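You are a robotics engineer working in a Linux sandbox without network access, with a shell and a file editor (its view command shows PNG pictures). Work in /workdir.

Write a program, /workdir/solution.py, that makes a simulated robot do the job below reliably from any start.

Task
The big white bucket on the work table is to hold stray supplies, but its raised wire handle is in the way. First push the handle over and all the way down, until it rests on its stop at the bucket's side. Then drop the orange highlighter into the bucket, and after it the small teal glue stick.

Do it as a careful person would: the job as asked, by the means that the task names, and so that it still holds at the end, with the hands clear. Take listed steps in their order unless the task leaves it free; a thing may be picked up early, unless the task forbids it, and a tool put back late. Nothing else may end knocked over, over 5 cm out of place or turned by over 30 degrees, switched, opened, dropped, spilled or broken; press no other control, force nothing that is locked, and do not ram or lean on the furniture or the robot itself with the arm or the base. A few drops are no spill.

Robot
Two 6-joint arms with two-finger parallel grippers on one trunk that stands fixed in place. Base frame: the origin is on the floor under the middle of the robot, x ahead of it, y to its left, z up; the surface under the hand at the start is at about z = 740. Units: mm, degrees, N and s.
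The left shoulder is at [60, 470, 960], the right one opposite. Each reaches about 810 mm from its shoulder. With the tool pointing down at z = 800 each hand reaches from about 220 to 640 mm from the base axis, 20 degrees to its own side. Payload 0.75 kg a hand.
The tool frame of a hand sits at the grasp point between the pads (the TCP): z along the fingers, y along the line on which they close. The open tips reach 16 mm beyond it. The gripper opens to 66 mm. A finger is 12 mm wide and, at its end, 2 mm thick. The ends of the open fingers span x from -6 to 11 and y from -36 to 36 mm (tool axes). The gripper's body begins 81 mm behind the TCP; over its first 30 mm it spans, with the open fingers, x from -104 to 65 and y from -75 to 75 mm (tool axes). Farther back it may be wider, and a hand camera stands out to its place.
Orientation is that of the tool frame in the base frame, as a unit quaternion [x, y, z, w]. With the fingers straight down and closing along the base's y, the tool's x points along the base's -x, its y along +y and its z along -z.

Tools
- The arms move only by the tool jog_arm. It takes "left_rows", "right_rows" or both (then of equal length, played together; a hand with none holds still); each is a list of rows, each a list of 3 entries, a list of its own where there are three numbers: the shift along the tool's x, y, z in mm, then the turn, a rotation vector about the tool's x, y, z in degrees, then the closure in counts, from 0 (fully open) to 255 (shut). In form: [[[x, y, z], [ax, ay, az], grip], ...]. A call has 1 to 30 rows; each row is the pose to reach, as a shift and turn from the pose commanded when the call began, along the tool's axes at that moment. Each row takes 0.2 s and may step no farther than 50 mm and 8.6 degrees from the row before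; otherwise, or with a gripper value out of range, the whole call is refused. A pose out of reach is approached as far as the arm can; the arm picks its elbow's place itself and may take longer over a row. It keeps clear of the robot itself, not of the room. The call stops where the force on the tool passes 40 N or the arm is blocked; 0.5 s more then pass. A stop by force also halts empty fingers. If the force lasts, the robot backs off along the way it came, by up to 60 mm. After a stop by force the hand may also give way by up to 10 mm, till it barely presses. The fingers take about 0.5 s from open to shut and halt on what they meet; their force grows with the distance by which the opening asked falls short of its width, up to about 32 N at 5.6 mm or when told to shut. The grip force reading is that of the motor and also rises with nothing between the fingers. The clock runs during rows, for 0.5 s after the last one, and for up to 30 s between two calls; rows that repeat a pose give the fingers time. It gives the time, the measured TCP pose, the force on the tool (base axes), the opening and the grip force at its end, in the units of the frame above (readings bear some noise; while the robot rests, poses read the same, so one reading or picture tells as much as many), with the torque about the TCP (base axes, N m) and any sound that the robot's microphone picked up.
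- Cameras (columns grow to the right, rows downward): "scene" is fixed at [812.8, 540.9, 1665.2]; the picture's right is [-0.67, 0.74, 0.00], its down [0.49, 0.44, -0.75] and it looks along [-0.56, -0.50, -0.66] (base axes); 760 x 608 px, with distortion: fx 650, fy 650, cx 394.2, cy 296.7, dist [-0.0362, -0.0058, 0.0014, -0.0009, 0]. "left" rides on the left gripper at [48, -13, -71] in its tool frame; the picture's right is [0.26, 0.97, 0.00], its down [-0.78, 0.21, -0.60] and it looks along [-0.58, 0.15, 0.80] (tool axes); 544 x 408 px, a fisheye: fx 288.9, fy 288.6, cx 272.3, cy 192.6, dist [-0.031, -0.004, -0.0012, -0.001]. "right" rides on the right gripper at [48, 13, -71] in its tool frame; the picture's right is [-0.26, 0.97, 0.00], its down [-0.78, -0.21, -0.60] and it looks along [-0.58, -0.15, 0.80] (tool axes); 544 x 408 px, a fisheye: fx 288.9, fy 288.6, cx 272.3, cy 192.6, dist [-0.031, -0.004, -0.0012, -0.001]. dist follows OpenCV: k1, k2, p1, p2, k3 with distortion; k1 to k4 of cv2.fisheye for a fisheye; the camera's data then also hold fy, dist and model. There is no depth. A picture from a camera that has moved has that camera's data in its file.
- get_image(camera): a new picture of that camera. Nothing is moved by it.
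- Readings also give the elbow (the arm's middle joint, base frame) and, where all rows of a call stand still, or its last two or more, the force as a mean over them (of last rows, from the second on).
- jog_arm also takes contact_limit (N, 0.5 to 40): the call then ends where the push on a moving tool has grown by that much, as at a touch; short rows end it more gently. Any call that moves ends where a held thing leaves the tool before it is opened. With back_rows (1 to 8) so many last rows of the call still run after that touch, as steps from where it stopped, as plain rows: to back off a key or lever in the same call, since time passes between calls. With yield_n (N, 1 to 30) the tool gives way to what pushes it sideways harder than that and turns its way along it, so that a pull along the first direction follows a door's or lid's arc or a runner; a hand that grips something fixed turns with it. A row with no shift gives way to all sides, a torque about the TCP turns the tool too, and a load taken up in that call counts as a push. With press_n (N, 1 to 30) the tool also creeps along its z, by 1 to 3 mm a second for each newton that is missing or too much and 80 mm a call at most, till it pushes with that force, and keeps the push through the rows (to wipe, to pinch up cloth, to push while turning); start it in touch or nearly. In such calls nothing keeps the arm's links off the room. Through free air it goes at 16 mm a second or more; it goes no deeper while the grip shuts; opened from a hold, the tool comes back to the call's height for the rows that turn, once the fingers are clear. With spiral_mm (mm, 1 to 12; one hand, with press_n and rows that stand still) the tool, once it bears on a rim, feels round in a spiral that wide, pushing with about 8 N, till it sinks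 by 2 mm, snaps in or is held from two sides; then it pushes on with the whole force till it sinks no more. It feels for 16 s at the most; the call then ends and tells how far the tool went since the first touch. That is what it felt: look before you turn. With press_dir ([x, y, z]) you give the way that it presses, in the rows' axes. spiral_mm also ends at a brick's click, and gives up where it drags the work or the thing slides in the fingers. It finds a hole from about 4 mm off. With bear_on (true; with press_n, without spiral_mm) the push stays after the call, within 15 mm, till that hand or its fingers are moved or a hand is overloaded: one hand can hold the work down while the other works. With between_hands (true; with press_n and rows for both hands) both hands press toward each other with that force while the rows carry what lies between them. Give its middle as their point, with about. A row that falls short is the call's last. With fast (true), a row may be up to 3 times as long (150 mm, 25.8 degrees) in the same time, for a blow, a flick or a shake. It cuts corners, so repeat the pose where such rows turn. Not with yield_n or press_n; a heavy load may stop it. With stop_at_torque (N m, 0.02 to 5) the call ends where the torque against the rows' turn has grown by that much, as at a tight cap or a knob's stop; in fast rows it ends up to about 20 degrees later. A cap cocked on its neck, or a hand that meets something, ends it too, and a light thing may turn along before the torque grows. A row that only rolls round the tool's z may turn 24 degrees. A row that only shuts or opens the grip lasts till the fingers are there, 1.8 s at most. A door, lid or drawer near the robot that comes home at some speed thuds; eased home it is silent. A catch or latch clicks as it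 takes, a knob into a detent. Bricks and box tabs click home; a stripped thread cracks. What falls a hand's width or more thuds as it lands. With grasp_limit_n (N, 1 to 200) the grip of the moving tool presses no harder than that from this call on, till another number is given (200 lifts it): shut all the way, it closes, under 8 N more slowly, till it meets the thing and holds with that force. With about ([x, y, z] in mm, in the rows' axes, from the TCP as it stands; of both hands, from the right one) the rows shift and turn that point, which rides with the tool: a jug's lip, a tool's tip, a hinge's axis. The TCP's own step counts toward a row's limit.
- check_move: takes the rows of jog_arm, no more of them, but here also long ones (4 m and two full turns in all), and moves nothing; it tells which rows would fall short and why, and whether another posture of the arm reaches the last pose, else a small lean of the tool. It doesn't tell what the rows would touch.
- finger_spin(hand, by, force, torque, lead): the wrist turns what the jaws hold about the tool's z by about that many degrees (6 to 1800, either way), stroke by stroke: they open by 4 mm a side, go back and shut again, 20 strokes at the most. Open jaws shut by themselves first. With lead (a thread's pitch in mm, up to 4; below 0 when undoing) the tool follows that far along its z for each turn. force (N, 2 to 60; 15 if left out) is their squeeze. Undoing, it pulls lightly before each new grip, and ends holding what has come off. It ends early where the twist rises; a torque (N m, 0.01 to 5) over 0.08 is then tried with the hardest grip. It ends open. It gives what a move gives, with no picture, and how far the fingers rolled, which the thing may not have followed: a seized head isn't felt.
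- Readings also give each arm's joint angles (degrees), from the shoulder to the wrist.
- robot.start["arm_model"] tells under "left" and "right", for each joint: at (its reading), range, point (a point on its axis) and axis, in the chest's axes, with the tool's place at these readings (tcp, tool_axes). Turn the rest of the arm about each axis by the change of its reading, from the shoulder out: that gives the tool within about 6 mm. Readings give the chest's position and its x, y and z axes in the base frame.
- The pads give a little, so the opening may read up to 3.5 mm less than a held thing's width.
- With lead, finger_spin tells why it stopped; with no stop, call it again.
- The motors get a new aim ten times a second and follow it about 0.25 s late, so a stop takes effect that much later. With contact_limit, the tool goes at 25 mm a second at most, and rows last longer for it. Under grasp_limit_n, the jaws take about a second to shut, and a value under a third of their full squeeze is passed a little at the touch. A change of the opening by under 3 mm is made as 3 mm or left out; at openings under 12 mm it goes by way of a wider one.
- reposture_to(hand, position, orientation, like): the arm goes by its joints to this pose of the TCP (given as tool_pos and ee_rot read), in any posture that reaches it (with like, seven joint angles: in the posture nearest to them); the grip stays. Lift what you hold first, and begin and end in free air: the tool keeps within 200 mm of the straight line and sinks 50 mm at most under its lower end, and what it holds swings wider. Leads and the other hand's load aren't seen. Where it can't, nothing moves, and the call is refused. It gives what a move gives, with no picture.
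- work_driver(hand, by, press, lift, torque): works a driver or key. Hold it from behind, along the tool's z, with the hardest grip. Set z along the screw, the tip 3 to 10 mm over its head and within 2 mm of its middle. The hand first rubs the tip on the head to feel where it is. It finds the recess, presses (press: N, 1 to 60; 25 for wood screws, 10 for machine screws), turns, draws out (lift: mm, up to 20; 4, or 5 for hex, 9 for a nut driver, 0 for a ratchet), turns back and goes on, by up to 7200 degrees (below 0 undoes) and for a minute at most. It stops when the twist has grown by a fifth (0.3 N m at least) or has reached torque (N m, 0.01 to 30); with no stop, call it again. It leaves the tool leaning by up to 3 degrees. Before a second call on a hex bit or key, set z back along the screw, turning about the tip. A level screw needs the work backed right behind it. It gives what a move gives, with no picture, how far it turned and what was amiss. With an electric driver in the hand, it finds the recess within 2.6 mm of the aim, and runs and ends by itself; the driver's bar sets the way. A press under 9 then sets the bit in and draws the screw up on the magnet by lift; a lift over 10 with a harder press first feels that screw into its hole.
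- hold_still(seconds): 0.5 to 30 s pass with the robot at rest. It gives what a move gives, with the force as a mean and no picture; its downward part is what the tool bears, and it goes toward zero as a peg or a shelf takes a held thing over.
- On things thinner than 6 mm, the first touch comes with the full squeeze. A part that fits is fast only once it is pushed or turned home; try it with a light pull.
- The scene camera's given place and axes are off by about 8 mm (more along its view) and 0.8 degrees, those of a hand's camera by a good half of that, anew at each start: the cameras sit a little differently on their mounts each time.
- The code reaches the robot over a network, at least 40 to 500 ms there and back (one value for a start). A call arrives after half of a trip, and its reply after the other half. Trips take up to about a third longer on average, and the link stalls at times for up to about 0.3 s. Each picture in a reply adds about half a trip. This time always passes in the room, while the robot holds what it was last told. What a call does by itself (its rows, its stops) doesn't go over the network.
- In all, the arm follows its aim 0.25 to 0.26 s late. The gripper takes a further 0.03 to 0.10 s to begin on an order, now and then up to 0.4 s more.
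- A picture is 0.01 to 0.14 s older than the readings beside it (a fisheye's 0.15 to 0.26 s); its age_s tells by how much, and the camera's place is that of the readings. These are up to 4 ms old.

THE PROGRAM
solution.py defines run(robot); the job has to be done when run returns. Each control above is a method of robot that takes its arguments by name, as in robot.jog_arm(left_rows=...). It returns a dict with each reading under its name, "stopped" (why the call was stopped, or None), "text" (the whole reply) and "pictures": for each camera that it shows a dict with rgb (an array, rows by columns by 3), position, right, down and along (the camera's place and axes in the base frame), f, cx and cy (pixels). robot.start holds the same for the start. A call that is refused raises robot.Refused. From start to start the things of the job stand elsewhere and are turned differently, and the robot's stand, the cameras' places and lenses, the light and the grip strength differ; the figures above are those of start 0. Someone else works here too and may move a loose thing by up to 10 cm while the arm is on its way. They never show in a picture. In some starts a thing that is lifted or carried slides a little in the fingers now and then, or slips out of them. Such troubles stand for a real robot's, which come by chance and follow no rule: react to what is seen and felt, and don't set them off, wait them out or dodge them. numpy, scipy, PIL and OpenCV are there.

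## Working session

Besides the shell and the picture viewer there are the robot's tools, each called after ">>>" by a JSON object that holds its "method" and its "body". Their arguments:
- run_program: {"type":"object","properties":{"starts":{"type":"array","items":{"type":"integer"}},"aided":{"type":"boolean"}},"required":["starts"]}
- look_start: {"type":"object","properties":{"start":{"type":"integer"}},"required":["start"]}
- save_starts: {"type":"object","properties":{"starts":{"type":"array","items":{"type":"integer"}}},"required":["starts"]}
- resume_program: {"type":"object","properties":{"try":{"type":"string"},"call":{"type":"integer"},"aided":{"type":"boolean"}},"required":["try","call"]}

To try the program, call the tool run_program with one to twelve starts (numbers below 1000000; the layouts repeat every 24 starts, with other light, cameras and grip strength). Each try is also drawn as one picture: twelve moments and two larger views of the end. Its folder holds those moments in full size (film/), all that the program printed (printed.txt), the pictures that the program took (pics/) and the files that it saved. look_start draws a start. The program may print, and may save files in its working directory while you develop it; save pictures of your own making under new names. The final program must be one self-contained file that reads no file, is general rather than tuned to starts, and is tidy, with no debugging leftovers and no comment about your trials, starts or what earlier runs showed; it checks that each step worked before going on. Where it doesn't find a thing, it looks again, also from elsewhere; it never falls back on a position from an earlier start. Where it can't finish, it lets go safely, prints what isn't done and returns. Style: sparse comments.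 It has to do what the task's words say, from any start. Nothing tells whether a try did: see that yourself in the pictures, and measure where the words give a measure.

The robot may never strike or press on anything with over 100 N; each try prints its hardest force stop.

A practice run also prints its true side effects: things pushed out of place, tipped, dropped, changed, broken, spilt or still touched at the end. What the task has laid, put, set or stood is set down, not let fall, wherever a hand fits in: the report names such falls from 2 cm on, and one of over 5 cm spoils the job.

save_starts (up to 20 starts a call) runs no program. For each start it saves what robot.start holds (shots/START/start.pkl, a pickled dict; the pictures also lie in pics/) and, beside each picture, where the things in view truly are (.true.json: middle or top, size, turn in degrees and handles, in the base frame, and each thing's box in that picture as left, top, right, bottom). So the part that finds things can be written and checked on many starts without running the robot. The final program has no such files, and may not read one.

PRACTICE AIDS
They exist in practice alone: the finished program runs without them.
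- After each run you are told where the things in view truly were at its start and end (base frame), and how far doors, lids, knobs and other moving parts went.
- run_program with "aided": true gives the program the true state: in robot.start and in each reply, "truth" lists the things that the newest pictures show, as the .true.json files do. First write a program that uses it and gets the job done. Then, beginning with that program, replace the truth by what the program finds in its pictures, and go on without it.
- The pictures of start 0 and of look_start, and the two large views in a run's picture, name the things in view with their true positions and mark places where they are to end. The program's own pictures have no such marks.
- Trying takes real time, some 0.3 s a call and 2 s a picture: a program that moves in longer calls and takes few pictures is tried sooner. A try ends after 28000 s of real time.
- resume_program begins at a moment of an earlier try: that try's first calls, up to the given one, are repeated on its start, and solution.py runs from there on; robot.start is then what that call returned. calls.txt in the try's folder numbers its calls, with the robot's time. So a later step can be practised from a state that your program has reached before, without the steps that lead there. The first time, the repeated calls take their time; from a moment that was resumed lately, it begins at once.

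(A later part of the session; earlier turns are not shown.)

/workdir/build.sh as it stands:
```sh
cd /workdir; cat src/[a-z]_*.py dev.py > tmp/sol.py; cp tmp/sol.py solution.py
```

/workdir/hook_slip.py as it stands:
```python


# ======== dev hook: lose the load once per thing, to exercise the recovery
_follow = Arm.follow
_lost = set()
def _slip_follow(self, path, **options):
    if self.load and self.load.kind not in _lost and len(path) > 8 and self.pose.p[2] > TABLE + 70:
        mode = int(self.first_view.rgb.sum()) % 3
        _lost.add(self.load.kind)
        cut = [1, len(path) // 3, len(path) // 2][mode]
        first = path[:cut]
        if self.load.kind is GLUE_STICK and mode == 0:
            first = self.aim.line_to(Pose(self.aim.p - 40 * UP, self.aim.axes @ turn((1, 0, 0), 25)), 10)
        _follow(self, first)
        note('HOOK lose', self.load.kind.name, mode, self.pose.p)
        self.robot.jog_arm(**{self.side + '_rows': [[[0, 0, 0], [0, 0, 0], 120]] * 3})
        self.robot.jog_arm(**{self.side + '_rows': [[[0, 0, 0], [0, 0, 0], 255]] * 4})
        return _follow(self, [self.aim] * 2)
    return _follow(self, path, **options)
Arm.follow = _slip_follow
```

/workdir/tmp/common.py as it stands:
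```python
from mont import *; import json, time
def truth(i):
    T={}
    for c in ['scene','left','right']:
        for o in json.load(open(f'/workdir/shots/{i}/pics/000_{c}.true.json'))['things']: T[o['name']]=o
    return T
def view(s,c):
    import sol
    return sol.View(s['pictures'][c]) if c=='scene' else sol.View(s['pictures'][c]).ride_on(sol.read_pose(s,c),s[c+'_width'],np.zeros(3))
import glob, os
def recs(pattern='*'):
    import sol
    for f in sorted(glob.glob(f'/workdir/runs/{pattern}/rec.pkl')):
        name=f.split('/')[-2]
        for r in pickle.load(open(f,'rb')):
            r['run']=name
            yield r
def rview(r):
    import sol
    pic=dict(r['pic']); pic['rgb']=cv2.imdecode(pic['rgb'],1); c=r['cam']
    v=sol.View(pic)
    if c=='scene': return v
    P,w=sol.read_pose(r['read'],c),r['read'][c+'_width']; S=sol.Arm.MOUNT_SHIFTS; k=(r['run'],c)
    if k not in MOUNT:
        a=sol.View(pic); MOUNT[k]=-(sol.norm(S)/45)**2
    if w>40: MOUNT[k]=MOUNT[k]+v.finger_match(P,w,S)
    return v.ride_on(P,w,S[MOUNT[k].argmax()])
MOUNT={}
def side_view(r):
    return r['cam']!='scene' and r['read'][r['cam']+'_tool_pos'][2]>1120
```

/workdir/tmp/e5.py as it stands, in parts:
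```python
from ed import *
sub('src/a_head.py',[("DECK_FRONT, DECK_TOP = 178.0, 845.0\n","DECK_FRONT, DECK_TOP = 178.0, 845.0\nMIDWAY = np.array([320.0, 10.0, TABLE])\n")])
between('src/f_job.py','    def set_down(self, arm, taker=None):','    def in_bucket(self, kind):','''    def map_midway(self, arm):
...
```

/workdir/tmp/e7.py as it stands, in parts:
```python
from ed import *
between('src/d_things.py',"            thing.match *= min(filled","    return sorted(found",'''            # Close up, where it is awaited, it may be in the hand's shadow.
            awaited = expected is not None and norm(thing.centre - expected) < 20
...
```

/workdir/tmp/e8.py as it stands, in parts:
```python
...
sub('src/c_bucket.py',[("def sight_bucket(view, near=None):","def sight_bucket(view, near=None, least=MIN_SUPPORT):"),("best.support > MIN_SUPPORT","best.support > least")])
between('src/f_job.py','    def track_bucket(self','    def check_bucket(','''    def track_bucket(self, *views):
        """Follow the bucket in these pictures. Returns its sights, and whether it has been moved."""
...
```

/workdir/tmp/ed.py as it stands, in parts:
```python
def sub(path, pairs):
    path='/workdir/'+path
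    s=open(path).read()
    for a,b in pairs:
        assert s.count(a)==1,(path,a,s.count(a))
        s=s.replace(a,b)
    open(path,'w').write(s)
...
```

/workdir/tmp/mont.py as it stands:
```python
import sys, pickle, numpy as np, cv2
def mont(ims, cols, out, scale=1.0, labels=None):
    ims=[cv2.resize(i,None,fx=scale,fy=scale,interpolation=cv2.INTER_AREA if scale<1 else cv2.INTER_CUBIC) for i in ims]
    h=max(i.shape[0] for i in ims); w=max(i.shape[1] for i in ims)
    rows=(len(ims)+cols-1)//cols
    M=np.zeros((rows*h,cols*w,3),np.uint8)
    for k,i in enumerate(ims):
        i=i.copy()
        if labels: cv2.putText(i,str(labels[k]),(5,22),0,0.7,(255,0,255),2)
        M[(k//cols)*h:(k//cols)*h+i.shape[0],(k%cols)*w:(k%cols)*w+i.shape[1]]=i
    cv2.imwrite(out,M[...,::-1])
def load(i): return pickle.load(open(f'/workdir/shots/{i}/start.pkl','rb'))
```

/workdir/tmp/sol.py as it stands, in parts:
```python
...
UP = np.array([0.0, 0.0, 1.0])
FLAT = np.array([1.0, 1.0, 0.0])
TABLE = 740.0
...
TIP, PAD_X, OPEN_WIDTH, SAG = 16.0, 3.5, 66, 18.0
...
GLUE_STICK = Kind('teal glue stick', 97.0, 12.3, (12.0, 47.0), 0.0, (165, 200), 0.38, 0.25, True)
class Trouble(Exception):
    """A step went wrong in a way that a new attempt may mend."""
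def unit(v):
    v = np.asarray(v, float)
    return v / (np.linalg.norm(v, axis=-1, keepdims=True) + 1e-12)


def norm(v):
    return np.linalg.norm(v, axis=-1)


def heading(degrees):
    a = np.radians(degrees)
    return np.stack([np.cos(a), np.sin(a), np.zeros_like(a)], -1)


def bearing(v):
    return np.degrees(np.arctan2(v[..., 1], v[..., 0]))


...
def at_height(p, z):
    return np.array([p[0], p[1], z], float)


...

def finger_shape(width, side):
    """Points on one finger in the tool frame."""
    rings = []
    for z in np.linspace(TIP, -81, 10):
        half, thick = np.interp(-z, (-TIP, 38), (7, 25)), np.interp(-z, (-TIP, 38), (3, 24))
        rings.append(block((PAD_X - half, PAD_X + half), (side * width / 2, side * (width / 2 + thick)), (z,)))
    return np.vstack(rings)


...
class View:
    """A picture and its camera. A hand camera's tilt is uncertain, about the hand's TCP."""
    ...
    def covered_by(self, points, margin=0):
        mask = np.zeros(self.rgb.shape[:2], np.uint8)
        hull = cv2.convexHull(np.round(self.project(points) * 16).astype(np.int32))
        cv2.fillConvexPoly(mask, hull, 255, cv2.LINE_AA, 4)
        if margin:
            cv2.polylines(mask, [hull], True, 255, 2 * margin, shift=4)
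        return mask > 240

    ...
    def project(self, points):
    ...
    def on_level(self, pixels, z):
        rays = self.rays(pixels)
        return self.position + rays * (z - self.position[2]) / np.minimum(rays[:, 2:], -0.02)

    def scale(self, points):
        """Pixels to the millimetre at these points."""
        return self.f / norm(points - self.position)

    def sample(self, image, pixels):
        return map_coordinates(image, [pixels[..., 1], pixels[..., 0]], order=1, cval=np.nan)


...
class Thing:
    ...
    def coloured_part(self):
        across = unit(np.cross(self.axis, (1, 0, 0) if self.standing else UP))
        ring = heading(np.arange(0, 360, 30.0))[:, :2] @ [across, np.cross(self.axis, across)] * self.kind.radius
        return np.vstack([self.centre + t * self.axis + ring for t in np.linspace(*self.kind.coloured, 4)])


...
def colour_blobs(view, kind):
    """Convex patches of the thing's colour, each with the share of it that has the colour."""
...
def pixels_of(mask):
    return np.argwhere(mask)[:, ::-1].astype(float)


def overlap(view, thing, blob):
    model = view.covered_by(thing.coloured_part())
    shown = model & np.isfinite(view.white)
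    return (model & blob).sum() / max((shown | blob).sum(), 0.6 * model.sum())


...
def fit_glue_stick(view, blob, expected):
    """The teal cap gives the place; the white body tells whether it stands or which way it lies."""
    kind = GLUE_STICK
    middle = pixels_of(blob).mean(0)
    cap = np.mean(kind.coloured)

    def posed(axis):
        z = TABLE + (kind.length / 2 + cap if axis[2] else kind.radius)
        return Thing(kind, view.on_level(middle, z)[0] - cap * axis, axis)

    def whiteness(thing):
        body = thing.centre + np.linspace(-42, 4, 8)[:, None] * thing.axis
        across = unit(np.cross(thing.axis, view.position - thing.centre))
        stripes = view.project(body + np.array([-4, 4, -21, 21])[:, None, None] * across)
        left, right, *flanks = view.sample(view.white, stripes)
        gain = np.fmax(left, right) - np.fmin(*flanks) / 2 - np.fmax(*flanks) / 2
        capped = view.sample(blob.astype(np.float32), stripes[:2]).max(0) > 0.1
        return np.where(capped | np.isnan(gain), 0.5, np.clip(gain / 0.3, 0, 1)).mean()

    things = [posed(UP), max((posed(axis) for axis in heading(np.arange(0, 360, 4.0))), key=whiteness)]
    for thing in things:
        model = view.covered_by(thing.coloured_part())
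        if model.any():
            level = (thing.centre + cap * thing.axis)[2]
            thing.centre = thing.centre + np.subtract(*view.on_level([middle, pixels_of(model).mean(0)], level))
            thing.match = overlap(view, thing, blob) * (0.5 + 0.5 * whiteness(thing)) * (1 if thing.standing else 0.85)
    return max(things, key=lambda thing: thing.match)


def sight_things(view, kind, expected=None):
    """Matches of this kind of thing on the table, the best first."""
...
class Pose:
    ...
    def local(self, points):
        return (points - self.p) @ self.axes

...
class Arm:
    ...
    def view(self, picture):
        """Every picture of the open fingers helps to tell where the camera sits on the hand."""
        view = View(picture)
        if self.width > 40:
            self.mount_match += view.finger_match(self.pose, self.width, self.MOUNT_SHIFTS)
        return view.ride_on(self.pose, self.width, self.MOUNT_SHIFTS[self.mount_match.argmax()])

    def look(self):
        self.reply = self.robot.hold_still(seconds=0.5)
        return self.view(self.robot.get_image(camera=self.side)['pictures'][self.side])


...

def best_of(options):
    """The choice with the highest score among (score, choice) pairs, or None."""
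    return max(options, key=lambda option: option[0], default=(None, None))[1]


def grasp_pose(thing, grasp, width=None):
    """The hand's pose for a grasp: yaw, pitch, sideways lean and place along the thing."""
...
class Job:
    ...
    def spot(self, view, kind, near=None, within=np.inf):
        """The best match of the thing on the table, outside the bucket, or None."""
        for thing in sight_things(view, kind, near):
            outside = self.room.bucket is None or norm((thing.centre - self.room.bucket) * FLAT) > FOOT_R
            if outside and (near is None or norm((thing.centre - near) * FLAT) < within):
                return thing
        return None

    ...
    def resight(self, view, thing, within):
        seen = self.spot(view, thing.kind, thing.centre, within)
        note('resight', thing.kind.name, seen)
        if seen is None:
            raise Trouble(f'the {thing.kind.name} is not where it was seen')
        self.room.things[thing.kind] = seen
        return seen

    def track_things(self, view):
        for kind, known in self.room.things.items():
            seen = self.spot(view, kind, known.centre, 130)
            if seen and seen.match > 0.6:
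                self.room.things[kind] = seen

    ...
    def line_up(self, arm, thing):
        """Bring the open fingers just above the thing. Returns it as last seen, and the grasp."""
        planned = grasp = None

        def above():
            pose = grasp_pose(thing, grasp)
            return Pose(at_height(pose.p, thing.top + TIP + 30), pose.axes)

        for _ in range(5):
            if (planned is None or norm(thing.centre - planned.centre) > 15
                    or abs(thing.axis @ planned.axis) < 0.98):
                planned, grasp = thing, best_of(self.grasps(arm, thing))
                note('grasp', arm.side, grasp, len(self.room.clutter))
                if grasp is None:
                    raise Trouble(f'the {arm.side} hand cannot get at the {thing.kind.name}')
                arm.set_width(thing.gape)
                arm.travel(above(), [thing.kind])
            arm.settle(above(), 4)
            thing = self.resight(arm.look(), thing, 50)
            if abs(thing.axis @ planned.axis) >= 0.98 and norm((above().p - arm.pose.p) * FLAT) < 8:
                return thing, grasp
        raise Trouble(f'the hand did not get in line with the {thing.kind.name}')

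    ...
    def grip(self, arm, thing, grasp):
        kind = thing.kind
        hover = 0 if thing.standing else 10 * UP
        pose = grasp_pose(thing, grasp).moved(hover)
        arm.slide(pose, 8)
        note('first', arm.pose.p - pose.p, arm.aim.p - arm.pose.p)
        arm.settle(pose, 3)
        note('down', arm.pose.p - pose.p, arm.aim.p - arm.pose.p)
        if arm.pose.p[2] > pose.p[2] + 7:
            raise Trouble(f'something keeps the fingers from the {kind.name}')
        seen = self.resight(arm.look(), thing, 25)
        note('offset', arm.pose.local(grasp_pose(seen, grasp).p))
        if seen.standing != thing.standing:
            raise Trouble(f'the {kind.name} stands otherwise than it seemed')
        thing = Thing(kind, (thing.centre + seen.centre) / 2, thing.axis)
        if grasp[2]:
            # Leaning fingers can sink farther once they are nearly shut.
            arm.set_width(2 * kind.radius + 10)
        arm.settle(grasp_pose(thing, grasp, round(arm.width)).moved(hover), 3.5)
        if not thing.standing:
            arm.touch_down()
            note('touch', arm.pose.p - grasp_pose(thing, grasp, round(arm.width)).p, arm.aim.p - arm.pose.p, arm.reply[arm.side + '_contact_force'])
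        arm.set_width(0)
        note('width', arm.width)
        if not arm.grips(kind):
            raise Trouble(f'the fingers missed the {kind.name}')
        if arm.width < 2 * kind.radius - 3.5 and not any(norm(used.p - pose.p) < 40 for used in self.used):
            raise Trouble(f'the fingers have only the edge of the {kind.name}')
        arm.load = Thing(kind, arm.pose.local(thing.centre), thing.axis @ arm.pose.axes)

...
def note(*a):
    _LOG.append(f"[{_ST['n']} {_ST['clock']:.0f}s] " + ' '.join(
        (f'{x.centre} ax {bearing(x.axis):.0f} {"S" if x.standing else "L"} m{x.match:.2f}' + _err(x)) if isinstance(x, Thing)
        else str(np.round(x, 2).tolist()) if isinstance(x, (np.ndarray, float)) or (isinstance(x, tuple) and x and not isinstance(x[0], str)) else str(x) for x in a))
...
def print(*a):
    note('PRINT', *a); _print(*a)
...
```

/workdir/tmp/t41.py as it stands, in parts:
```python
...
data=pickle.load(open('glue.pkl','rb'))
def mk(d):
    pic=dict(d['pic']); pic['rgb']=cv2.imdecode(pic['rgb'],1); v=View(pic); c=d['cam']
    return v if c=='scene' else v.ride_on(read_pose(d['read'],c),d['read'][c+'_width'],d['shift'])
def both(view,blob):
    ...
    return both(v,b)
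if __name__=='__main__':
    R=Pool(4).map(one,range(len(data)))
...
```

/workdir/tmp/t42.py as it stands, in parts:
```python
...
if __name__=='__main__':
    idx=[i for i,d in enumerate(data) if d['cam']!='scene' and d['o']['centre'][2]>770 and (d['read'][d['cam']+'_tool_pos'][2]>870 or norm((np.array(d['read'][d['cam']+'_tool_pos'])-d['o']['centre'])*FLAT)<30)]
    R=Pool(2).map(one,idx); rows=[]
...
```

View /workdir/tmp/m.png

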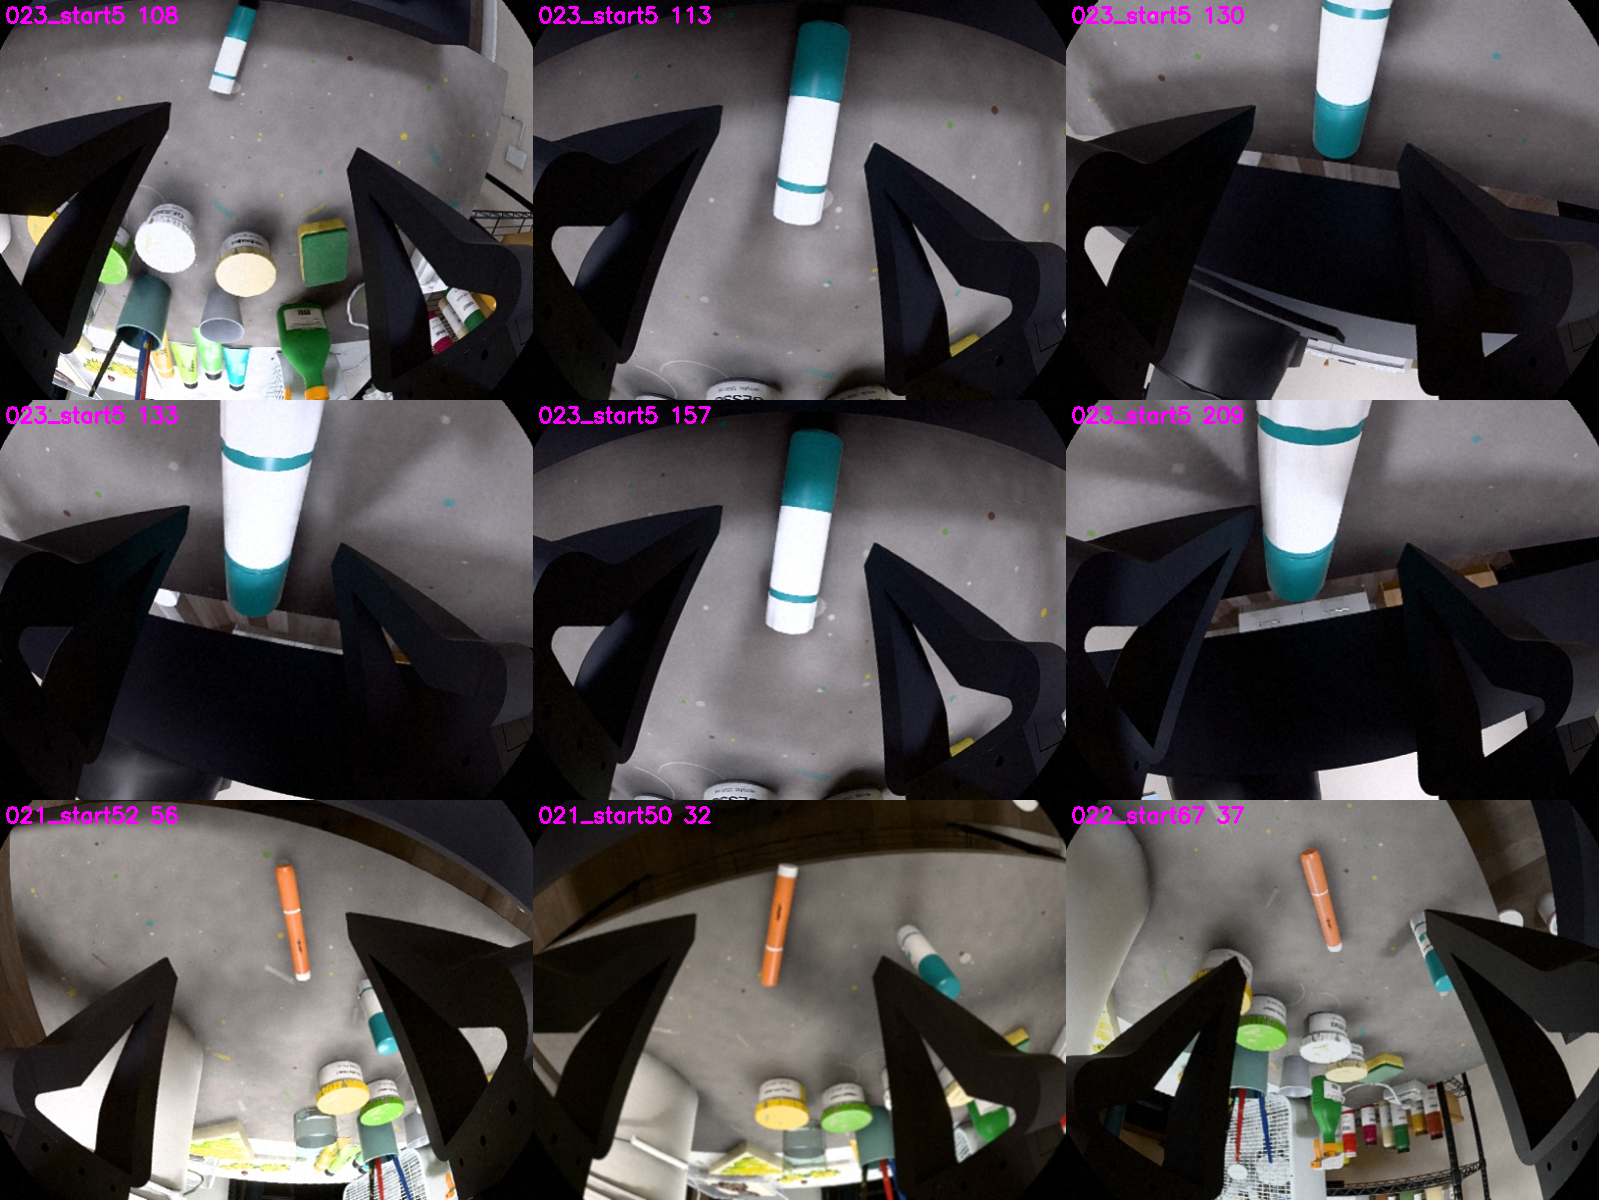

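```bash
cd /workdir/tmp && cat > t43.py <<'EOF'
from t41 import *
out=[];lab=[]
for d in data:
    if d['run']=='023_start5' and d['n'] in (113,133,157,170,148,209):
        v=mk(d); c=np.array(d['o']['centre'],float); im=v.rgb.copy()
        print(d['n'],str(d['o']),v.tone,v.position)
        for b,f in colour_blobs(v,GLUE_STICK):
            t=fit_glue_stick(v,b,None)
            print('   ',b.sum(),round(f,2),str(np.round(both(v,b),2).tolist()),t.centre,bearing(t.axis),t.standing,v.on_level(pixels_of(b).mean(0),TABLE+40)[0],np.median(v.value[b])/v.tone)
            cv2.drawContours(im,cv2.findContours(b.astype(np.uint8),0,1)[0],-1,(255,0,0),1)
            cv2.drawContours(im,cv2.findContours(v.covered_by(t.coloured_part()).astype(np.uint8),0,1)[0],-1,(255,255,0),1)
        out.append(im); lab.append(str(d['n']))
mont(out,3,'m.png',0.95,lab)
EOF
python t43.py
```

```text
113 {'name': 'glue stick', 'centre': [231.0, 374.0, 753.0], 'size': [25.0, 24.0, 97.0], 'yaw': -101.0, 'tilt': 90, 'foot_top_z': [735.0, 770.0]} 0.44634238 [229.  355.3 890.9]
    4201 0.97 [0.38, 0.75, 0.39, 0.56, 0.97, 1.13] [187.8 409.8 752.3] -72.00000000000001 False [203.5 376.9 780. ] 0.6641335
    431 0.79 [0.04, 0.93, 0.04, 0.12, 1.0, 0.12] [232.8 382.6 752.3] -23.999999999999996 False [254.2 367.2 780. ] 1.6355036
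    32 1.0 [0.01, 0.95, 0.01, 0.01, 0.88, 0.01] [175.9 310.9 752.3] 108.0 False [181.2 341.5 780. ] 0.322182
133 {'name': 'glue stick', 'centre': [231.0, 374.0, 753.0], 'size': [25.0, 24.0, 97.0], 'yaw': -101.0, 'tilt': 90, 'foot_top_z': [735.0, 770.0]} 0.4192318 [294.  350.  820.1]
    3287 0.8 [0.02, 0.5, 0.01, 0.6, 1.0, 0.72] [158.3 373.2 752.3] 24.000000000000004 False [230.3 371.2 780. ] 1.0423697
    648 0.86 [0.0, 0.5, 0.0, 0.06, 1.0, 0.06] [223.9 375.1 752.3] 8.0 False [269.4 367.5 780. ] 1.634071
    530 0.89 [0.0, 0.5, 0.0, 0.05, 1.0, 0.05] [226.8 382.4 752.3] -32.00000000000001 False [269.2 359.6 780. ] 1.7230616
148 {'name': 'glue stick', 'centre': [231.0, 374.0, 753.0], 'size': [25.0, 24.0, 97.0], 'yaw': -101.0, 'tilt': 90, 'foot_top_z': [735.0, 770.0]} 0.38403577 [296.8 390.6 848.5]
    3530 0.89 [0.1, 0.44, 0.1, 0.71, 0.91, 0.9] [215.7 359.8 752.3] 148.0 False [221.7 379.5 780. ] 1.2153512
157 {'name': 'glue stick', 'centre': [231.0, 374.0, 753.0], 'size': [25.0, 24.0, 97.0], 'yaw': -101.0, 'tilt': 90, 'foot_top_z': [735.0, 770.0]} 0.45441172 [224.3 360.3 890.8]
    4324 0.97 [0.39, 0.5, 0.39, 0.49, 0.97, 1.17] [194.4 352.1 752.3] 84.0 False [203.2 377.9 780. ] 0.7240532
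    421 0.78 [0.04, 0.97, 0.04, 0.11, 1.0, 0.11] [233.9 382.5 752.3] -23.999999999999996 False [253.9 368.1 780. ] 1.673689
    33 0.97 [0.01, 1.0, 0.0, 0.01, 1.0, 0.01] [176.  310.7 752.3] 104.0 False [180.7 343.  780. ] 0.35598832
170 {'name': 'glue stick', 'centre': [231.0, 374.0, 753.0], 'size': [25.0, 24.0, 97.0], 'yaw': -101.0, 'tilt': 90, 'foot_top_z': [735.0, 770.0]} 0.4343734 [225.5 367.9 891. ]
    4409 0.97 [0.39, 0.5, 0.4, 0.49, 1.0, 1.16] [192.2 351.8 752.3] 80.0 False [203.3 378.6 780. ] 0.71669436
    436 0.75 [0.04, 1.0, 0.04, 0.12, 1.0, 0.12] [233.9 381.6 752.3] -23.999999999999996 False [254.2 369.  780. ] 1.5352578
    35 1.0 [0.01, 1.0, 0.01, 0.01, 0.97, 0.01] [191.5 350.5 752.3] -152.0 False [180.7 343.9 780. ] 0.33380252
209 {'name': 'glue stick', 'centre': [231.0, 374.0, 753.0], 'size': [25.0, 24.0, 97.0], 'yaw': -101.0, 'tilt': 90, 'foot_top_z': [735.0, 770.0]} 0.41672075 [294.5 370.8 814.4]
    3766 0.78 [0.03, 0.5, 0.02, 0.73, 0.88, 0.84] [210.  371.9 752.3] 164.0 False [234.  375.3 780. ] 1.1283897
    2290 0.66 [0.02, 0.5, 0.01, 0.2, 1.0, 0.18] [250.9 337.7 752.3] 80.0 False [271.7 368.2 780. ] 1.2877964
```

View /workdir/tmp/m.png

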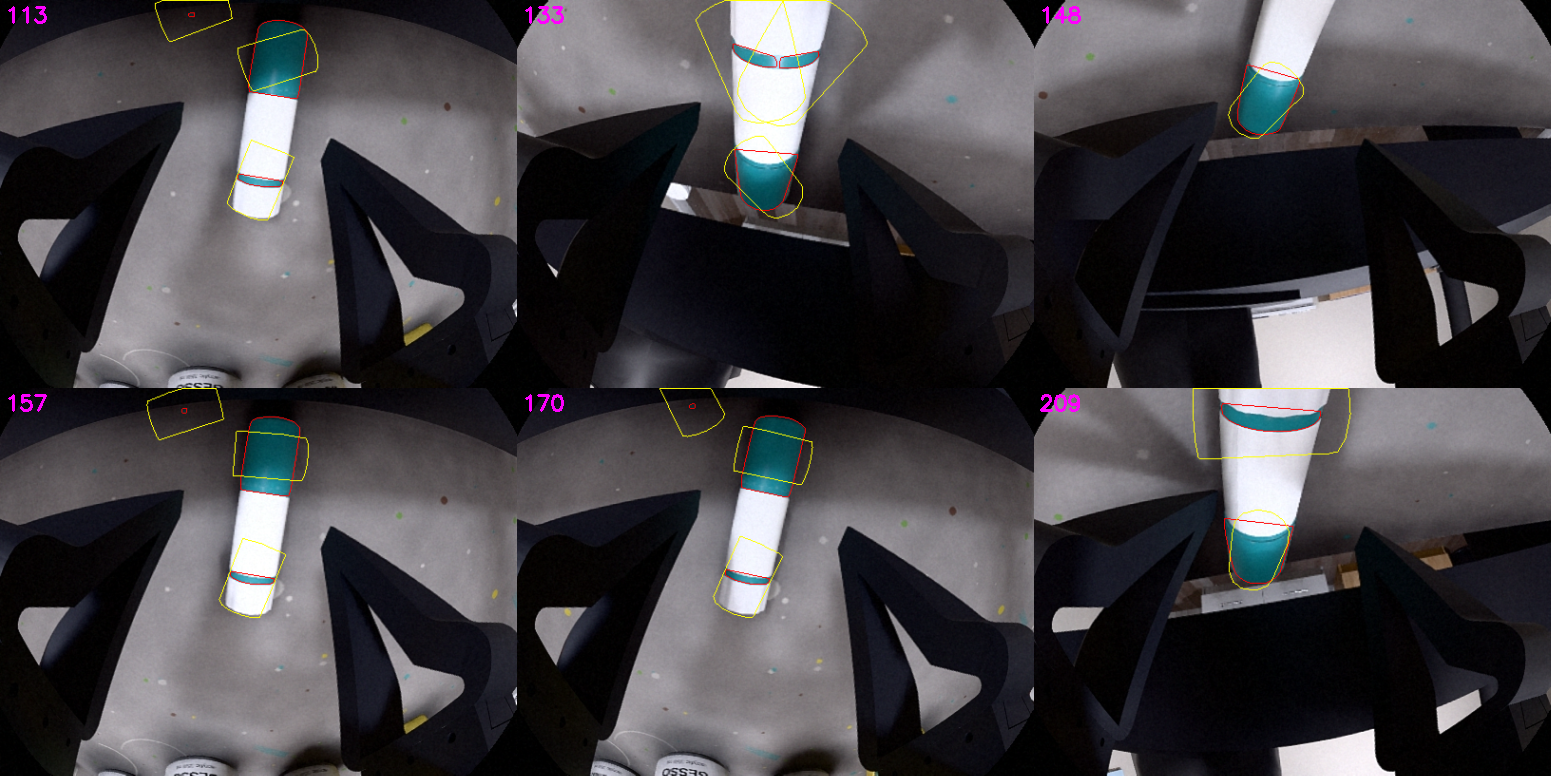

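```bash
cd /workdir/tmp && cat > t44.py <<'EOF'
from t41 import *
def fit(view,blob,V):
    wmax,sat,stripe,fl,power=V
    kind = GLUE_STICK
    middle = pixels_of(blob).mean(0)
    cap = np.mean(kind.coloured); fb=blob.astype(np.float32)
    def posed(axis):
        z = TABLE + (kind.length / 2 + cap if axis[2] else kind.radius)
        return Thing(kind, view.on_level(middle, z)[0] - cap * axis, axis)
    def whiteness(thing):
        body = thing.centre + np.linspace(-42, 4, 8)[:, None] * thing.axis
        across = unit(np.cross(thing.axis, view.position - thing.centre))
        stripes = view.project(body + np.array([-stripe, stripe, -fl, fl])[:, None, None] * across)
        left, right, *flanks = view.sample(view.white, stripes)
        gain = np.fmax(left, right) - np.fmin(*flanks) *(1-wmax) - np.fmax(*flanks) *wmax
        capped = view.sample(fb, stripes[:2]).max(0) > 0.1
        return np.where(capped | np.isnan(gain), 0.5, np.tanh(np.maximum(gain,0)/sat)).mean()
    things = [posed(UP), max((posed(axis) for axis in heading(np.arange(0, 360, 4.0))), key=whiteness)]
    out=[]
    for thing in things:
        model = view.covered_by(thing.coloured_part())
        if model.any():
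            level = (thing.centre + cap * thing.axis)[2]
            thing.centre = thing.centre + np.subtract(*view.on_level([middle, pixels_of(model).mean(0)], level))
            out+=[overlap(view, thing, blob), whiteness(thing)]
        else: out+=[0,0]
    return out+[bearing(things[1].axis)]
VS=[(.5,.2,4,21,1),(1,.2,4,21,1),(1,.3,4,21,1),(1,.3,4,18,1),(.8,.3,4,21,1),(1,.2,4,18,1),(1,.5,4,19,1)]
def one(i):
    d=data[i]; v=mk(d); c=np.array(d['o']['centre'],float); px=v.project(c)
    bl=[(norm(pixels_of(b).mean(0)-px)/v.scale(c),b) for b,f in colour_blobs(v,GLUE_STICK)]
    bl=[b for b in bl if b[0]<60]
    if not bl: return None
    b=max(bl,key=lambda b:b[1].sum())[1]
    return [fit(v,b,V) for V in VS]
def use(d):
    return d['cam']=='scene' or d['o']['centre'][2]<770 or norm((np.array(d['read'][d['cam']+'_tool_pos'])-d['o']['centre'])*FLAT)<(90 if d['read'][d['cam']+'_tool_pos'][2]>870 else 30)
if __name__=='__main__':
    idx=[i for i,d in enumerate(data) if use(d)]
    R=Pool(2).map(one,idx); pickle.dump((idx,R),open('t44.pkl','wb'))
    idx,R=zip(*[(i,r) for i,r in zip(idx,R) if r is not None]); R=np.array(R)
    S=np.array([data[i]['o']['centre'][2]>770 for i in idx]); sc=np.array([data[i]['cam']=='scene' for i in idx]); yaw=np.array([data[i]['o']['yaw'] for i in idx])
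    for k,V in enumerate(VS):
        r=R[:,k]; ok=np.maximum(r[:,0],r[:,2])>.35
        e=np.abs((r[:,4]-yaw)%180-90)[~S&ok]
        print(str(V),'axis err',np.sort(e)[::-1][:14].round().tolist(),np.median(e))
        for p in (1,2):
            q=(r[:,0]/np.maximum(r[:,2],1e-3))**p*(.5+.5*r[:,1])/(.5+.5*r[:,3])/.85
            print('   p',p,'S hand',np.sort(q[S&~sc&ok])[:5].round(2).tolist(),'S scene',np.sort(q[S&sc&ok])[:3].round(2).tolist(),'L hand',np.sort(q[~S&~sc&ok])[::-1][:4].round(2).tolist(),'L scene',np.sort(q[~S&sc&ok])[::-1][:3].round(2).tolist())
        print('   min match',np.sort((r[:,0]*(.5+.5*r[:,1]))[S&ok])[:5].round(2).tolist(),np.sort((r[:,2]*(.5+.5*r[:,3])*.85)[~S&ok])[:5].round(2).tolist())
EOF
time python t44.py
```

```text
(0.5, 0.2, 4, 21, 1) axis err [89.0, 85.0, 61.0, 43.0, 43.0, 21.0, 17.0, 12.0, 11.0, 11.0, 11.0, 10.0, 8.0, 7.0] 6.0
   p 1 S hand [0.93, 0.94, 1.08, 1.08, 1.12] S scene [1.1, 1.13, 1.16] L hand [0.79, 0.78, 0.77, 0.77] L scene [1.04, 0.98, 0.81]
   p 2 S hand [1.13, 1.15, 1.19, 1.27, 1.31] S scene [1.03, 1.08, 1.26] L hand [0.69, 0.67, 0.67, 0.63] L scene [1.01, 0.93, 0.75]
   min match [0.42, 0.43, 0.43, 0.44, 0.5] [0.36, 0.36, 0.36, 0.37, 0.37]
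(1, 0.2, 4, 21, 1) axis err [43.0, 39.0, 17.0, 15.0, 15.0, 11.0, 11.0, 11.0, 11.0, 11.0, 11.0, 11.0, 11.0, 11.0] 3.999999999999993
   p 1 S hand [1.03, 1.09, 1.23, 1.27, 1.3] S scene [0.76, 0.95, 1.0] L hand [0.78, 0.77, 0.77, 0.76] L scene [1.02, 0.85, 0.72]
   p 2 S hand [1.29, 1.35, 1.36, 1.49, 1.55] S scene [0.76, 1.03, 1.12] L hand [0.7, 0.68, 0.67, 0.63] L scene [0.89, 0.84, 0.62]
   min match [0.29, 0.42, 0.43, 0.44, 0.44] [0.35, 0.35, 0.35, 0.35, 0.35]
(1, 0.3, 4, 21, 1) axis err [43.0, 39.0, 17.0, 11.0, 11.0, 11.0, 11.0, 11.0, 11.0, 11.0, 11.0, 11.0, 11.0, 11.0] 3.999999999999986
   p 1 S hand [1.11, 1.17, 1.26, 1.36, 1.38] S scene [1.0, 1.02, 1.02] L hand [0.8, 0.79, 0.79, 0.78] L scene [1.01, 0.87, 0.71]
   p 2 S hand [1.38, 1.39, 1.44, 1.6, 1.65] S scene [1.03, 1.18, 1.23] L hand [0.71, 0.69, 0.67, 0.65] L scene [0.88, 0.85, 0.63]
   min match [0.29, 0.41, 0.42, 0.43, 0.43] [0.34, 0.34, 0.34, 0.35, 0.35]
(1, 0.3, 4, 18, 1) axis err [11.0, 11.0, 11.0, 11.0, 11.0, 11.0, 11.0, 11.0, 11.0, 11.0, 8.0, 8.0, 7.0, 7.0] 3.0
   p 1 S hand [1.09, 1.15, 1.2, 1.41, 1.41] S scene [1.0, 1.03, 1.03] L hand [0.8, 0.79, 0.79, 0.77] L scene [0.88, 0.77, 0.63]
   p 2 S hand [1.32, 1.36, 1.44, 1.56, 1.69] S scene [0.98, 1.17, 1.19] L hand [0.71, 0.69, 0.69, 0.64] L scene [0.76, 0.76, 0.59]
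   min match [0.42, 0.42, 0.43, 0.43, 0.43] [0.33, 0.34, 0.34, 0.34, 0.34]
(0.8, 0.3, 4, 21, 1) axis err [43.0, 39.0, 17.0, 11.0, 11.0, 11.0, 11.0, 11.0, 11.0, 11.0, 11.0, 11.0, 11.0, 11.0] 5.0
   p 1 S hand [1.09, 1.1, 1.22, 1.26, 1.26] S scene [1.05, 1.08, 1.09] L hand [0.8, 0.79, 0.78, 0.78] L scene [1.02, 0.92, 0.76]
   p 2 S hand [1.3, 1.36, 1.37, 1.42, 1.43] S scene [1.03, 1.14, 1.18] L hand [0.71, 0.69, 0.68, 0.65] L scene [0.95, 0.88, 0.65]
   min match [0.35, 0.41, 0.42, 0.44, 0.47] [0.35, 0.35, 0.35, 0.35, 0.35]
(1, 0.2, 4, 18, 1) axis err [11.0, 11.0, 11.0, 11.0, 11.0, 11.0, 11.0, 11.0, 11.0, 11.0, 11.0, 11.0, 8.0, 8.0] 3.0
   p 1 S hand [1.0, 1.07, 1.16, 1.33, 1.36] S scene [0.96, 1.0, 1.01] L hand [0.78, 0.78, 0.77, 0.75] L scene [0.91, 0.76, 0.65]
   p 2 S hand [1.24, 1.29, 1.34, 1.53, 1.62] S scene [0.98, 1.15, 1.18] L hand [0.69, 0.68, 0.67, 0.62] L scene [0.79, 0.75, 0.56]
   min match [0.42, 0.43, 0.44, 0.44, 0.44] [0.35, 0.35, 0.35, 0.35, 0.36]
(1, 0.5, 4, 19, 1) axis err [11.0, 11.0, 11.0, 11.0, 11.0, 11.0, 11.0, 11.0, 11.0, 11.0, 11.0, 11.0, 8.0, 8.0] 3.9999999999999787
   p 1 S hand [1.24, 1.26, 1.28, 1.52, 1.52] S scene [1.08, 1.08, 1.1] L hand [0.86, 0.85, 0.85, 0.84] L scene [0.9, 0.85, 0.69]
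   p 2 S hand [1.41, 1.54, 1.57, 1.62, 1.7] S scene [0.97, 1.19, 1.2] L hand [0.76, 0.75, 0.74, 0.71] L scene [0.84, 0.78, 0.65]
   min match [0.29, 0.4, 0.42, 0.42, 0.42] [0.31, 0.31, 0.31, 0.31, 0.31]
real	0m30.521s
user	0m56.028s
sys	0m0.617s
```

```bash
cd /workdir/tmp && cat ed.py && cp -r ../src ../src_v2 && python - <<'EOF'
from ed import *
sub('d_things', '''        stripes = view.project(body + np.array([-4, 4, -21, 21])[:, None, None] * across)
        left, right, *flanks = view.sample(view.white, stripes)
        gain = np.fmax(left, right) - np.fmin(*flanks) / 2 - np.fmax(*flanks) / 2
        capped = view.sample(blob.astype(np.float32), stripes[:2]).max(0) > 0.1
        return np.where(capped | np.isnan(gain), 0.5, np.clip(gain / 0.3, 0, 1)).mean()

    things = [posed(UP), max((posed(axis) for axis in heading(np.arange(0, 360, 4.0))), key=whiteness)]
    for thing in things:
''', '''        stripes = view.project(body + np.array([-4, 4, -18, 18])[:, None, None] * across)
        left, right, *flanks = view.sample(view.white, stripes)
        gain = np.fmax(left, right) - np.fmax(*flanks)
        capped = view.sample(blob.astype(np.float32), stripes[:2]).max(0) > 0.1
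        return np.where(capped | np.isnan(gain), 0.5, np.tanh(np.maximum(gain, 0) / 0.3)).mean()

    options = []
    for thing in (posed(UP), max((posed(axis) for axis in heading(np.arange(0, 360, 4.0))), key=whiteness)):
''')
sub('d_things', '''            thing.match = overlap(view, thing, blob) * (0.5 + 0.5 * whiteness(thing)) * (1 if thing.standing else 0.85)
    return max(things, key=lambda thing: thing.match)
''', '''            cover = overlap(view, thing, blob)
            thing.match = cover * (0.5 + 0.5 * whiteness(thing)) * (1 if thing.standing else 0.8)
            options.append((thing.match * cover, thing))
    return best_of(options)
''')
sub('f_job', '''def best_of(options):
    """The choice with the highest score among (score, choice) pairs, or None."""
    return max(options, key=lambda option: option[0], default=(None, None))[1]


''', '')
sub('a_head', '''def finger_shape(width, side):''', '''def best_of(options):
    """The choice with the highest score among (score, choice) pairs, or None."""
    return max(options, key=lambda option: option[0], default=(None, None))[1]


def finger_shape(width, side):''')
sub('f_job', '''    def track_things(self, view):
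        for kind, known in self.room.things.items():
            seen = self.spot(view, kind, known.centre, 130)
            if seen and seen.match > 0.6:
''', '''    def confirm(self, arm, thing, within):
        seen = self.resight(arm.look(), thing, within)
        if seen.standing != thing.standing:
            raise Trouble(f'the {thing.kind.name} stands otherwise than it seemed')
        return seen

    def track_things(self, view):
        for kind, known in self.room.things.items():
            seen = self.spot(view, kind, known.centre, 130)
            if seen and seen.match > 0.6 and seen.top >= known.top:
''')
sub('f_job', '''        planned = grasp = None

        def above():
            pose = grasp_pose(thing, grasp)
            return Pose(at_height(pose.p, thing.top + TIP + 30), pose.axes)

        for _ in range(5):
''', '''        planned = grasp = None
        # What can stand is taken to stand until a look from straight above tells otherwise.
        top = TABLE + thing.kind.length if thing.kind.can_stand else thing.top

        def above():
            pose = grasp_pose(thing, grasp)
            return Pose(at_height(pose.p, top + TIP + 30), pose.axes)

        for _ in range(6):
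''')
sub('f_job', '''            thing = self.resight(arm.look(), thing, 50)
            if abs(thing.axis @ planned.axis) >= 0.98 and norm((above().p - arm.pose.p) * FLAT) < 8:
                return thing, grasp
''', '''            thing = self.confirm(arm, thing, 60)
            if top == thing.top and abs(thing.axis @ planned.axis) >= 0.98 and norm((above().p - arm.pose.p) * FLAT) < 8:
                return thing, grasp
            top = thing.top
''')
sub('f_job', '''        seen = self.resight(arm.look(), thing, 25)
        note('offset', arm.pose.local(grasp_pose(seen, grasp).p))
        if seen.standing != thing.standing:
            raise Trouble(f'the {kind.name} stands otherwise than it seemed')
''', '''        seen = self.confirm(arm, thing, 25)
        note('offset', arm.pose.local(grasp_pose(seen, grasp).p))
''')
EOF
cd .. && sh build.sh && cd tmp && cat > t45.py <<'EOF'
# scene regression: best sighting of each kind against truth, and the best false one
from common import *; import sol
from sol import *
from multiprocessing import Pool
items=[]
for i in range(40):
    s=pickle.load(open(f'/workdir/shots/{i}/start.pkl','rb')); p=dict(s['pictures']['scene']); p['rgb']=cv2.imencode('.png',p['rgb'])[1]
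    items.append((f's{i}',p,truth(i)))
for r in recs('02[1-3]*'):
    if r['cam']=='scene' and r['n']==1: items.append((r['run'],r['pic'],r['truth']))
def one(it):
    n,p,T=it; p=dict(p); p['rgb']=cv2.imdecode(p['rgb'],1); v=View(p); o=T.get('glue stick')
    if not o: return None
    L=sight_things(v,GLUE_STICK); e=[norm((t.centre-o['centre'])*FLAT) for t in L]
    good=[t for t,x in zip(L,e) if x<80]; bad=[t for t,x in zip(L,e) if x>=80]
    return n,(good[0].match if good else 0),(good[0].standing if good else None),(bad[0].match if bad else 0)
if __name__=='__main__':
    R=[r for r in Pool(2).map(one,items) if r]
    print(len(R))
    for r in sorted(R,key=lambda r:r[1])[:8]: print(r[0],round(r[1],2),r[2],round(r[3],2))
    print('lying',str([r[0] for r in R if r[2] is not None and not r[2]]),'false',str([(r[0],round(float(r[1]),2),round(float(r[3]),2)) for r in R if r[3]]))
EOF
python t45.py
```

```text
def sub(path, pairs):
    path='/workdir/'+path
    s=open(path).read()
    for a,b in pairs:
        assert s.count(a)==1,(path,a,s.count(a))
        s=s.replace(a,b)
    open(path,'w').write(s)
def between(path,a,b,new):
    path='/workdir/'+path
    s=open(path).read(); i=s.index(a); j=s.index(b,i)
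    open(path,'w').write(s[:i]+new+s[j:])
72
s28 0.56 True 0
s15 0.59 True 0
s6 0.68 True 0
021_start53 0.69 True 0
021_start56 0.71 True 0
022_start64 0.72 True 0
022_start66 0.73 True 0
s9 0.74 True 0
lying ['021_start58'] false []Traceback (most recent call last):
  File "<stdin>", line 2, in <module>
TypeError: sub() takes 2 positional arguments but 3 were given
```

```bash
cd /workdir/tmp && python - <<'EOF'
from ed import *
sub('src/d_things.py', [('''        stripes = view.project(body + np.array([-4, 4, -21, 21])[:, None, None] * across)
        left, right, *flanks = view.sample(view.white, stripes)
        gain = np.fmax(left, right) - np.fmin(*flanks) / 2 - np.fmax(*flanks) / 2
        capped = view.sample(blob.astype(np.float32), stripes[:2]).max(0) > 0.1
        return np.where(capped | np.isnan(gain), 0.5, np.clip(gain / 0.3, 0, 1)).mean()

    things = [posed(UP), max((posed(axis) for axis in heading(np.arange(0, 360, 4.0))), key=whiteness)]
    for thing in things:
''', '''        stripes = view.project(body + np.array([-4, 4, -18, 18])[:, None, None] * across)
        left, right, *flanks = view.sample(view.white, stripes)
        gain = np.fmax(left, right) - np.fmax(*flanks)
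        capped = view.sample(blob.astype(np.float32), stripes[:2]).max(0) > 0.1
        return np.where(capped | np.isnan(gain), 0.5, np.tanh(np.maximum(gain, 0) / 0.3)).mean()

    options = []
    for thing in (posed(UP), max((posed(axis) for axis in heading(np.arange(0, 360, 4.0))), key=whiteness)):
'''), ('''            thing.match = overlap(view, thing, blob) * (0.5 + 0.5 * whiteness(thing)) * (1 if thing.standing else 0.85)
    return max(things, key=lambda thing: thing.match)
''', '''            cover = overlap(view, thing, blob)
            thing.match = cover * (0.5 + 0.5 * whiteness(thing)) * (1 if thing.standing else 0.8)
            options.append((thing.match * cover, thing))
    return best_of(options)
''')])
sub('src/a_head.py', [('''def finger_shape(width, side):''', '''def best_of(options):
    """The choice with the highest score among (score, choice) pairs, or None."""
    return max(options, key=lambda option: option[0], default=(None, None))[1]


def finger_shape(width, side):''')])
sub('src/f_job.py', [('''def best_of(options):
    """The choice with the highest score among (score, choice) pairs, or None."""
    return max(options, key=lambda option: option[0], default=(None, None))[1]


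''', ''), ('''    def track_things(self, view):
        for kind, known in self.room.things.items():
            seen = self.spot(view, kind, known.centre, 130)
            if seen and seen.match > 0.6:
''', '''    def confirm(self, arm, thing, within):
        seen = self.resight(arm.look(), thing, within)
        if seen.standing != thing.standing:
            raise Trouble(f'the {thing.kind.name} stands otherwise than it seemed')
        return seen

    def track_things(self, view):
        for kind, known in self.room.things.items():
            seen = self.spot(view, kind, known.centre, 130)
            if seen and seen.match > 0.6 and seen.top >= known.top:
'''), ('''        planned = grasp = None

        def above():
            pose = grasp_pose(thing, grasp)
            return Pose(at_height(pose.p, thing.top + TIP + 30), pose.axes)

        for _ in range(5):
''', '''        planned = grasp = None
        # What can stand gets room to stand until a look from straight above tells otherwise.
        top = TABLE + thing.kind.length if thing.kind.can_stand else thing.top

        def above():
            pose = grasp_pose(thing, grasp)
            return Pose(at_height(pose.p, top + TIP + 30), pose.axes)

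        for _ in range(6):
'''), ('''            thing = self.resight(arm.look(), thing, 50)
            if abs(thing.axis @ planned.axis) >= 0.98 and norm((above().p - arm.pose.p) * FLAT) < 8:
                return thing, grasp
''', '''            thing = self.confirm(arm, thing, 50)
            if top == thing.top and abs(thing.axis @ planned.axis) >= 0.98 and norm((above().p - arm.pose.p) * FLAT) < 8:
                return thing, grasp
            top = thing.top
'''), ('''        seen = self.resight(arm.look(), thing, 25)
        note('offset', arm.pose.local(grasp_pose(seen, grasp).p))
        if seen.standing != thing.standing:
            raise Trouble(f'the {kind.name} stands otherwise than it seemed')
''', '''        seen = self.confirm(arm, thing, 25)
        note('offset', arm.pose.local(grasp_pose(seen, grasp).p))
''')])
EOF
cd .. && sh build.sh && cd tmp && python t45.py
```

```text
72
s28 0.43 True 0
022_start60 0.53 True 0
s15 0.54 True 0
s36 0.57 True 0
s6 0.64 True 0
s21 0.65 True 0
022_start66 0.66 True 0
s9 0.66 True 0
lying ['s18', '021_start58'] false []
```

```bash
cd /workdir/tmp && cat > t46.py <<'EOF'
from t45 import *
import t44
out=[];lab=[];rows=[]
for n,p,T in items:
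    p=dict(p); p['rgb']=cv2.imdecode(p['rgb'],1); v=View(p); o=T.get('glue stick')
    if not o: continue
    c=np.array(o['centre'],float); px=v.project(c)
    bl=[(norm(pixels_of(b).mean(0)-px)/v.scale(c),b) for b,f in colour_blobs(v,GLUE_STICK)]
    b=min(bl,key=lambda b:b[0])[1]
    r=t44.fit(v,b,(1,.3,4,18,1)); q=(r[0]/r[2])**2*(1+r[1])/(1+r[3])/.8
    m=pixels_of(b).mean(0).astype(int)
    rows.append((q,n,r,cv2.resize(v.rgb[m[1]-35:m[1]+45,m[0]-40:m[0]+40],(320,320),interpolation=cv2.INTER_CUBIC)))
rows.sort(key=lambda r:r[0])
for q,n,r,im in rows[:8]: print(round(q,2),n,str(np.round(r,2).tolist())); out.append(im); lab.append(n)
mont(out,4,'m.png',1,lab)
EOF
python t46.py
```

```text
0.89 s18 [0.83, 0.74, 0.97, 0.8, 68.0]
0.97 021_start58 [0.87, 0.74, 0.95, 0.84, 120.0]
1.02 s17 [0.85, 0.67, 0.95, 0.62, 72.0]
1.06 s3 [0.88, 0.75, 0.97, 0.68, 72.0]
1.06 023_start3 [0.88, 0.75, 0.97, 0.68, 72.0]
1.14 s36 [0.96, 0.19, 0.82, 0.79, 96.0]
1.15 s38 [0.91, 0.83, 0.93, 0.89, -136.0]
1.18 021_start49 [0.92, 0.87, 0.95, 0.87, -128.0]
```

View /workdir/tmp/m.png

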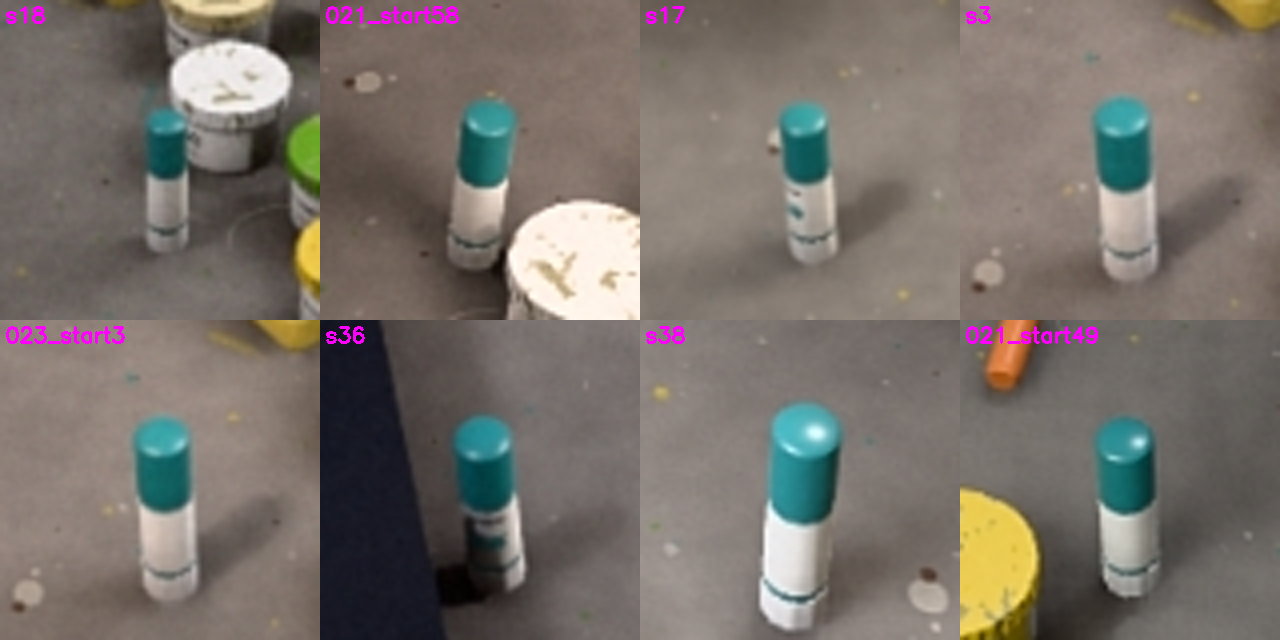

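```bash
cd /workdir/tmp && python - <<'EOF'
from ed import *
sub('src/d_things.py', [('''            options.append((thing.match * cover, thing))
''', '''            # From afar the two can look alike, and standing is the safer guess.
            options.append((thing.match * cover * (1 if thing.standing or view.fisheye else 0.75), thing))
''')])
EOF
cd .. && sh build.sh && cd tmp && python t45.py && cd .. && cat hook_slip.py >> solution.py
```

```text
72
s28 0.43 True 0
022_start60 0.53 True 0
s15 0.54 True 0
s36 0.57 True 0
s6 0.64 True 0
s21 0.65 True 0
022_start66 0.66 True 0
s9 0.66 True 0
lying [] false []
```

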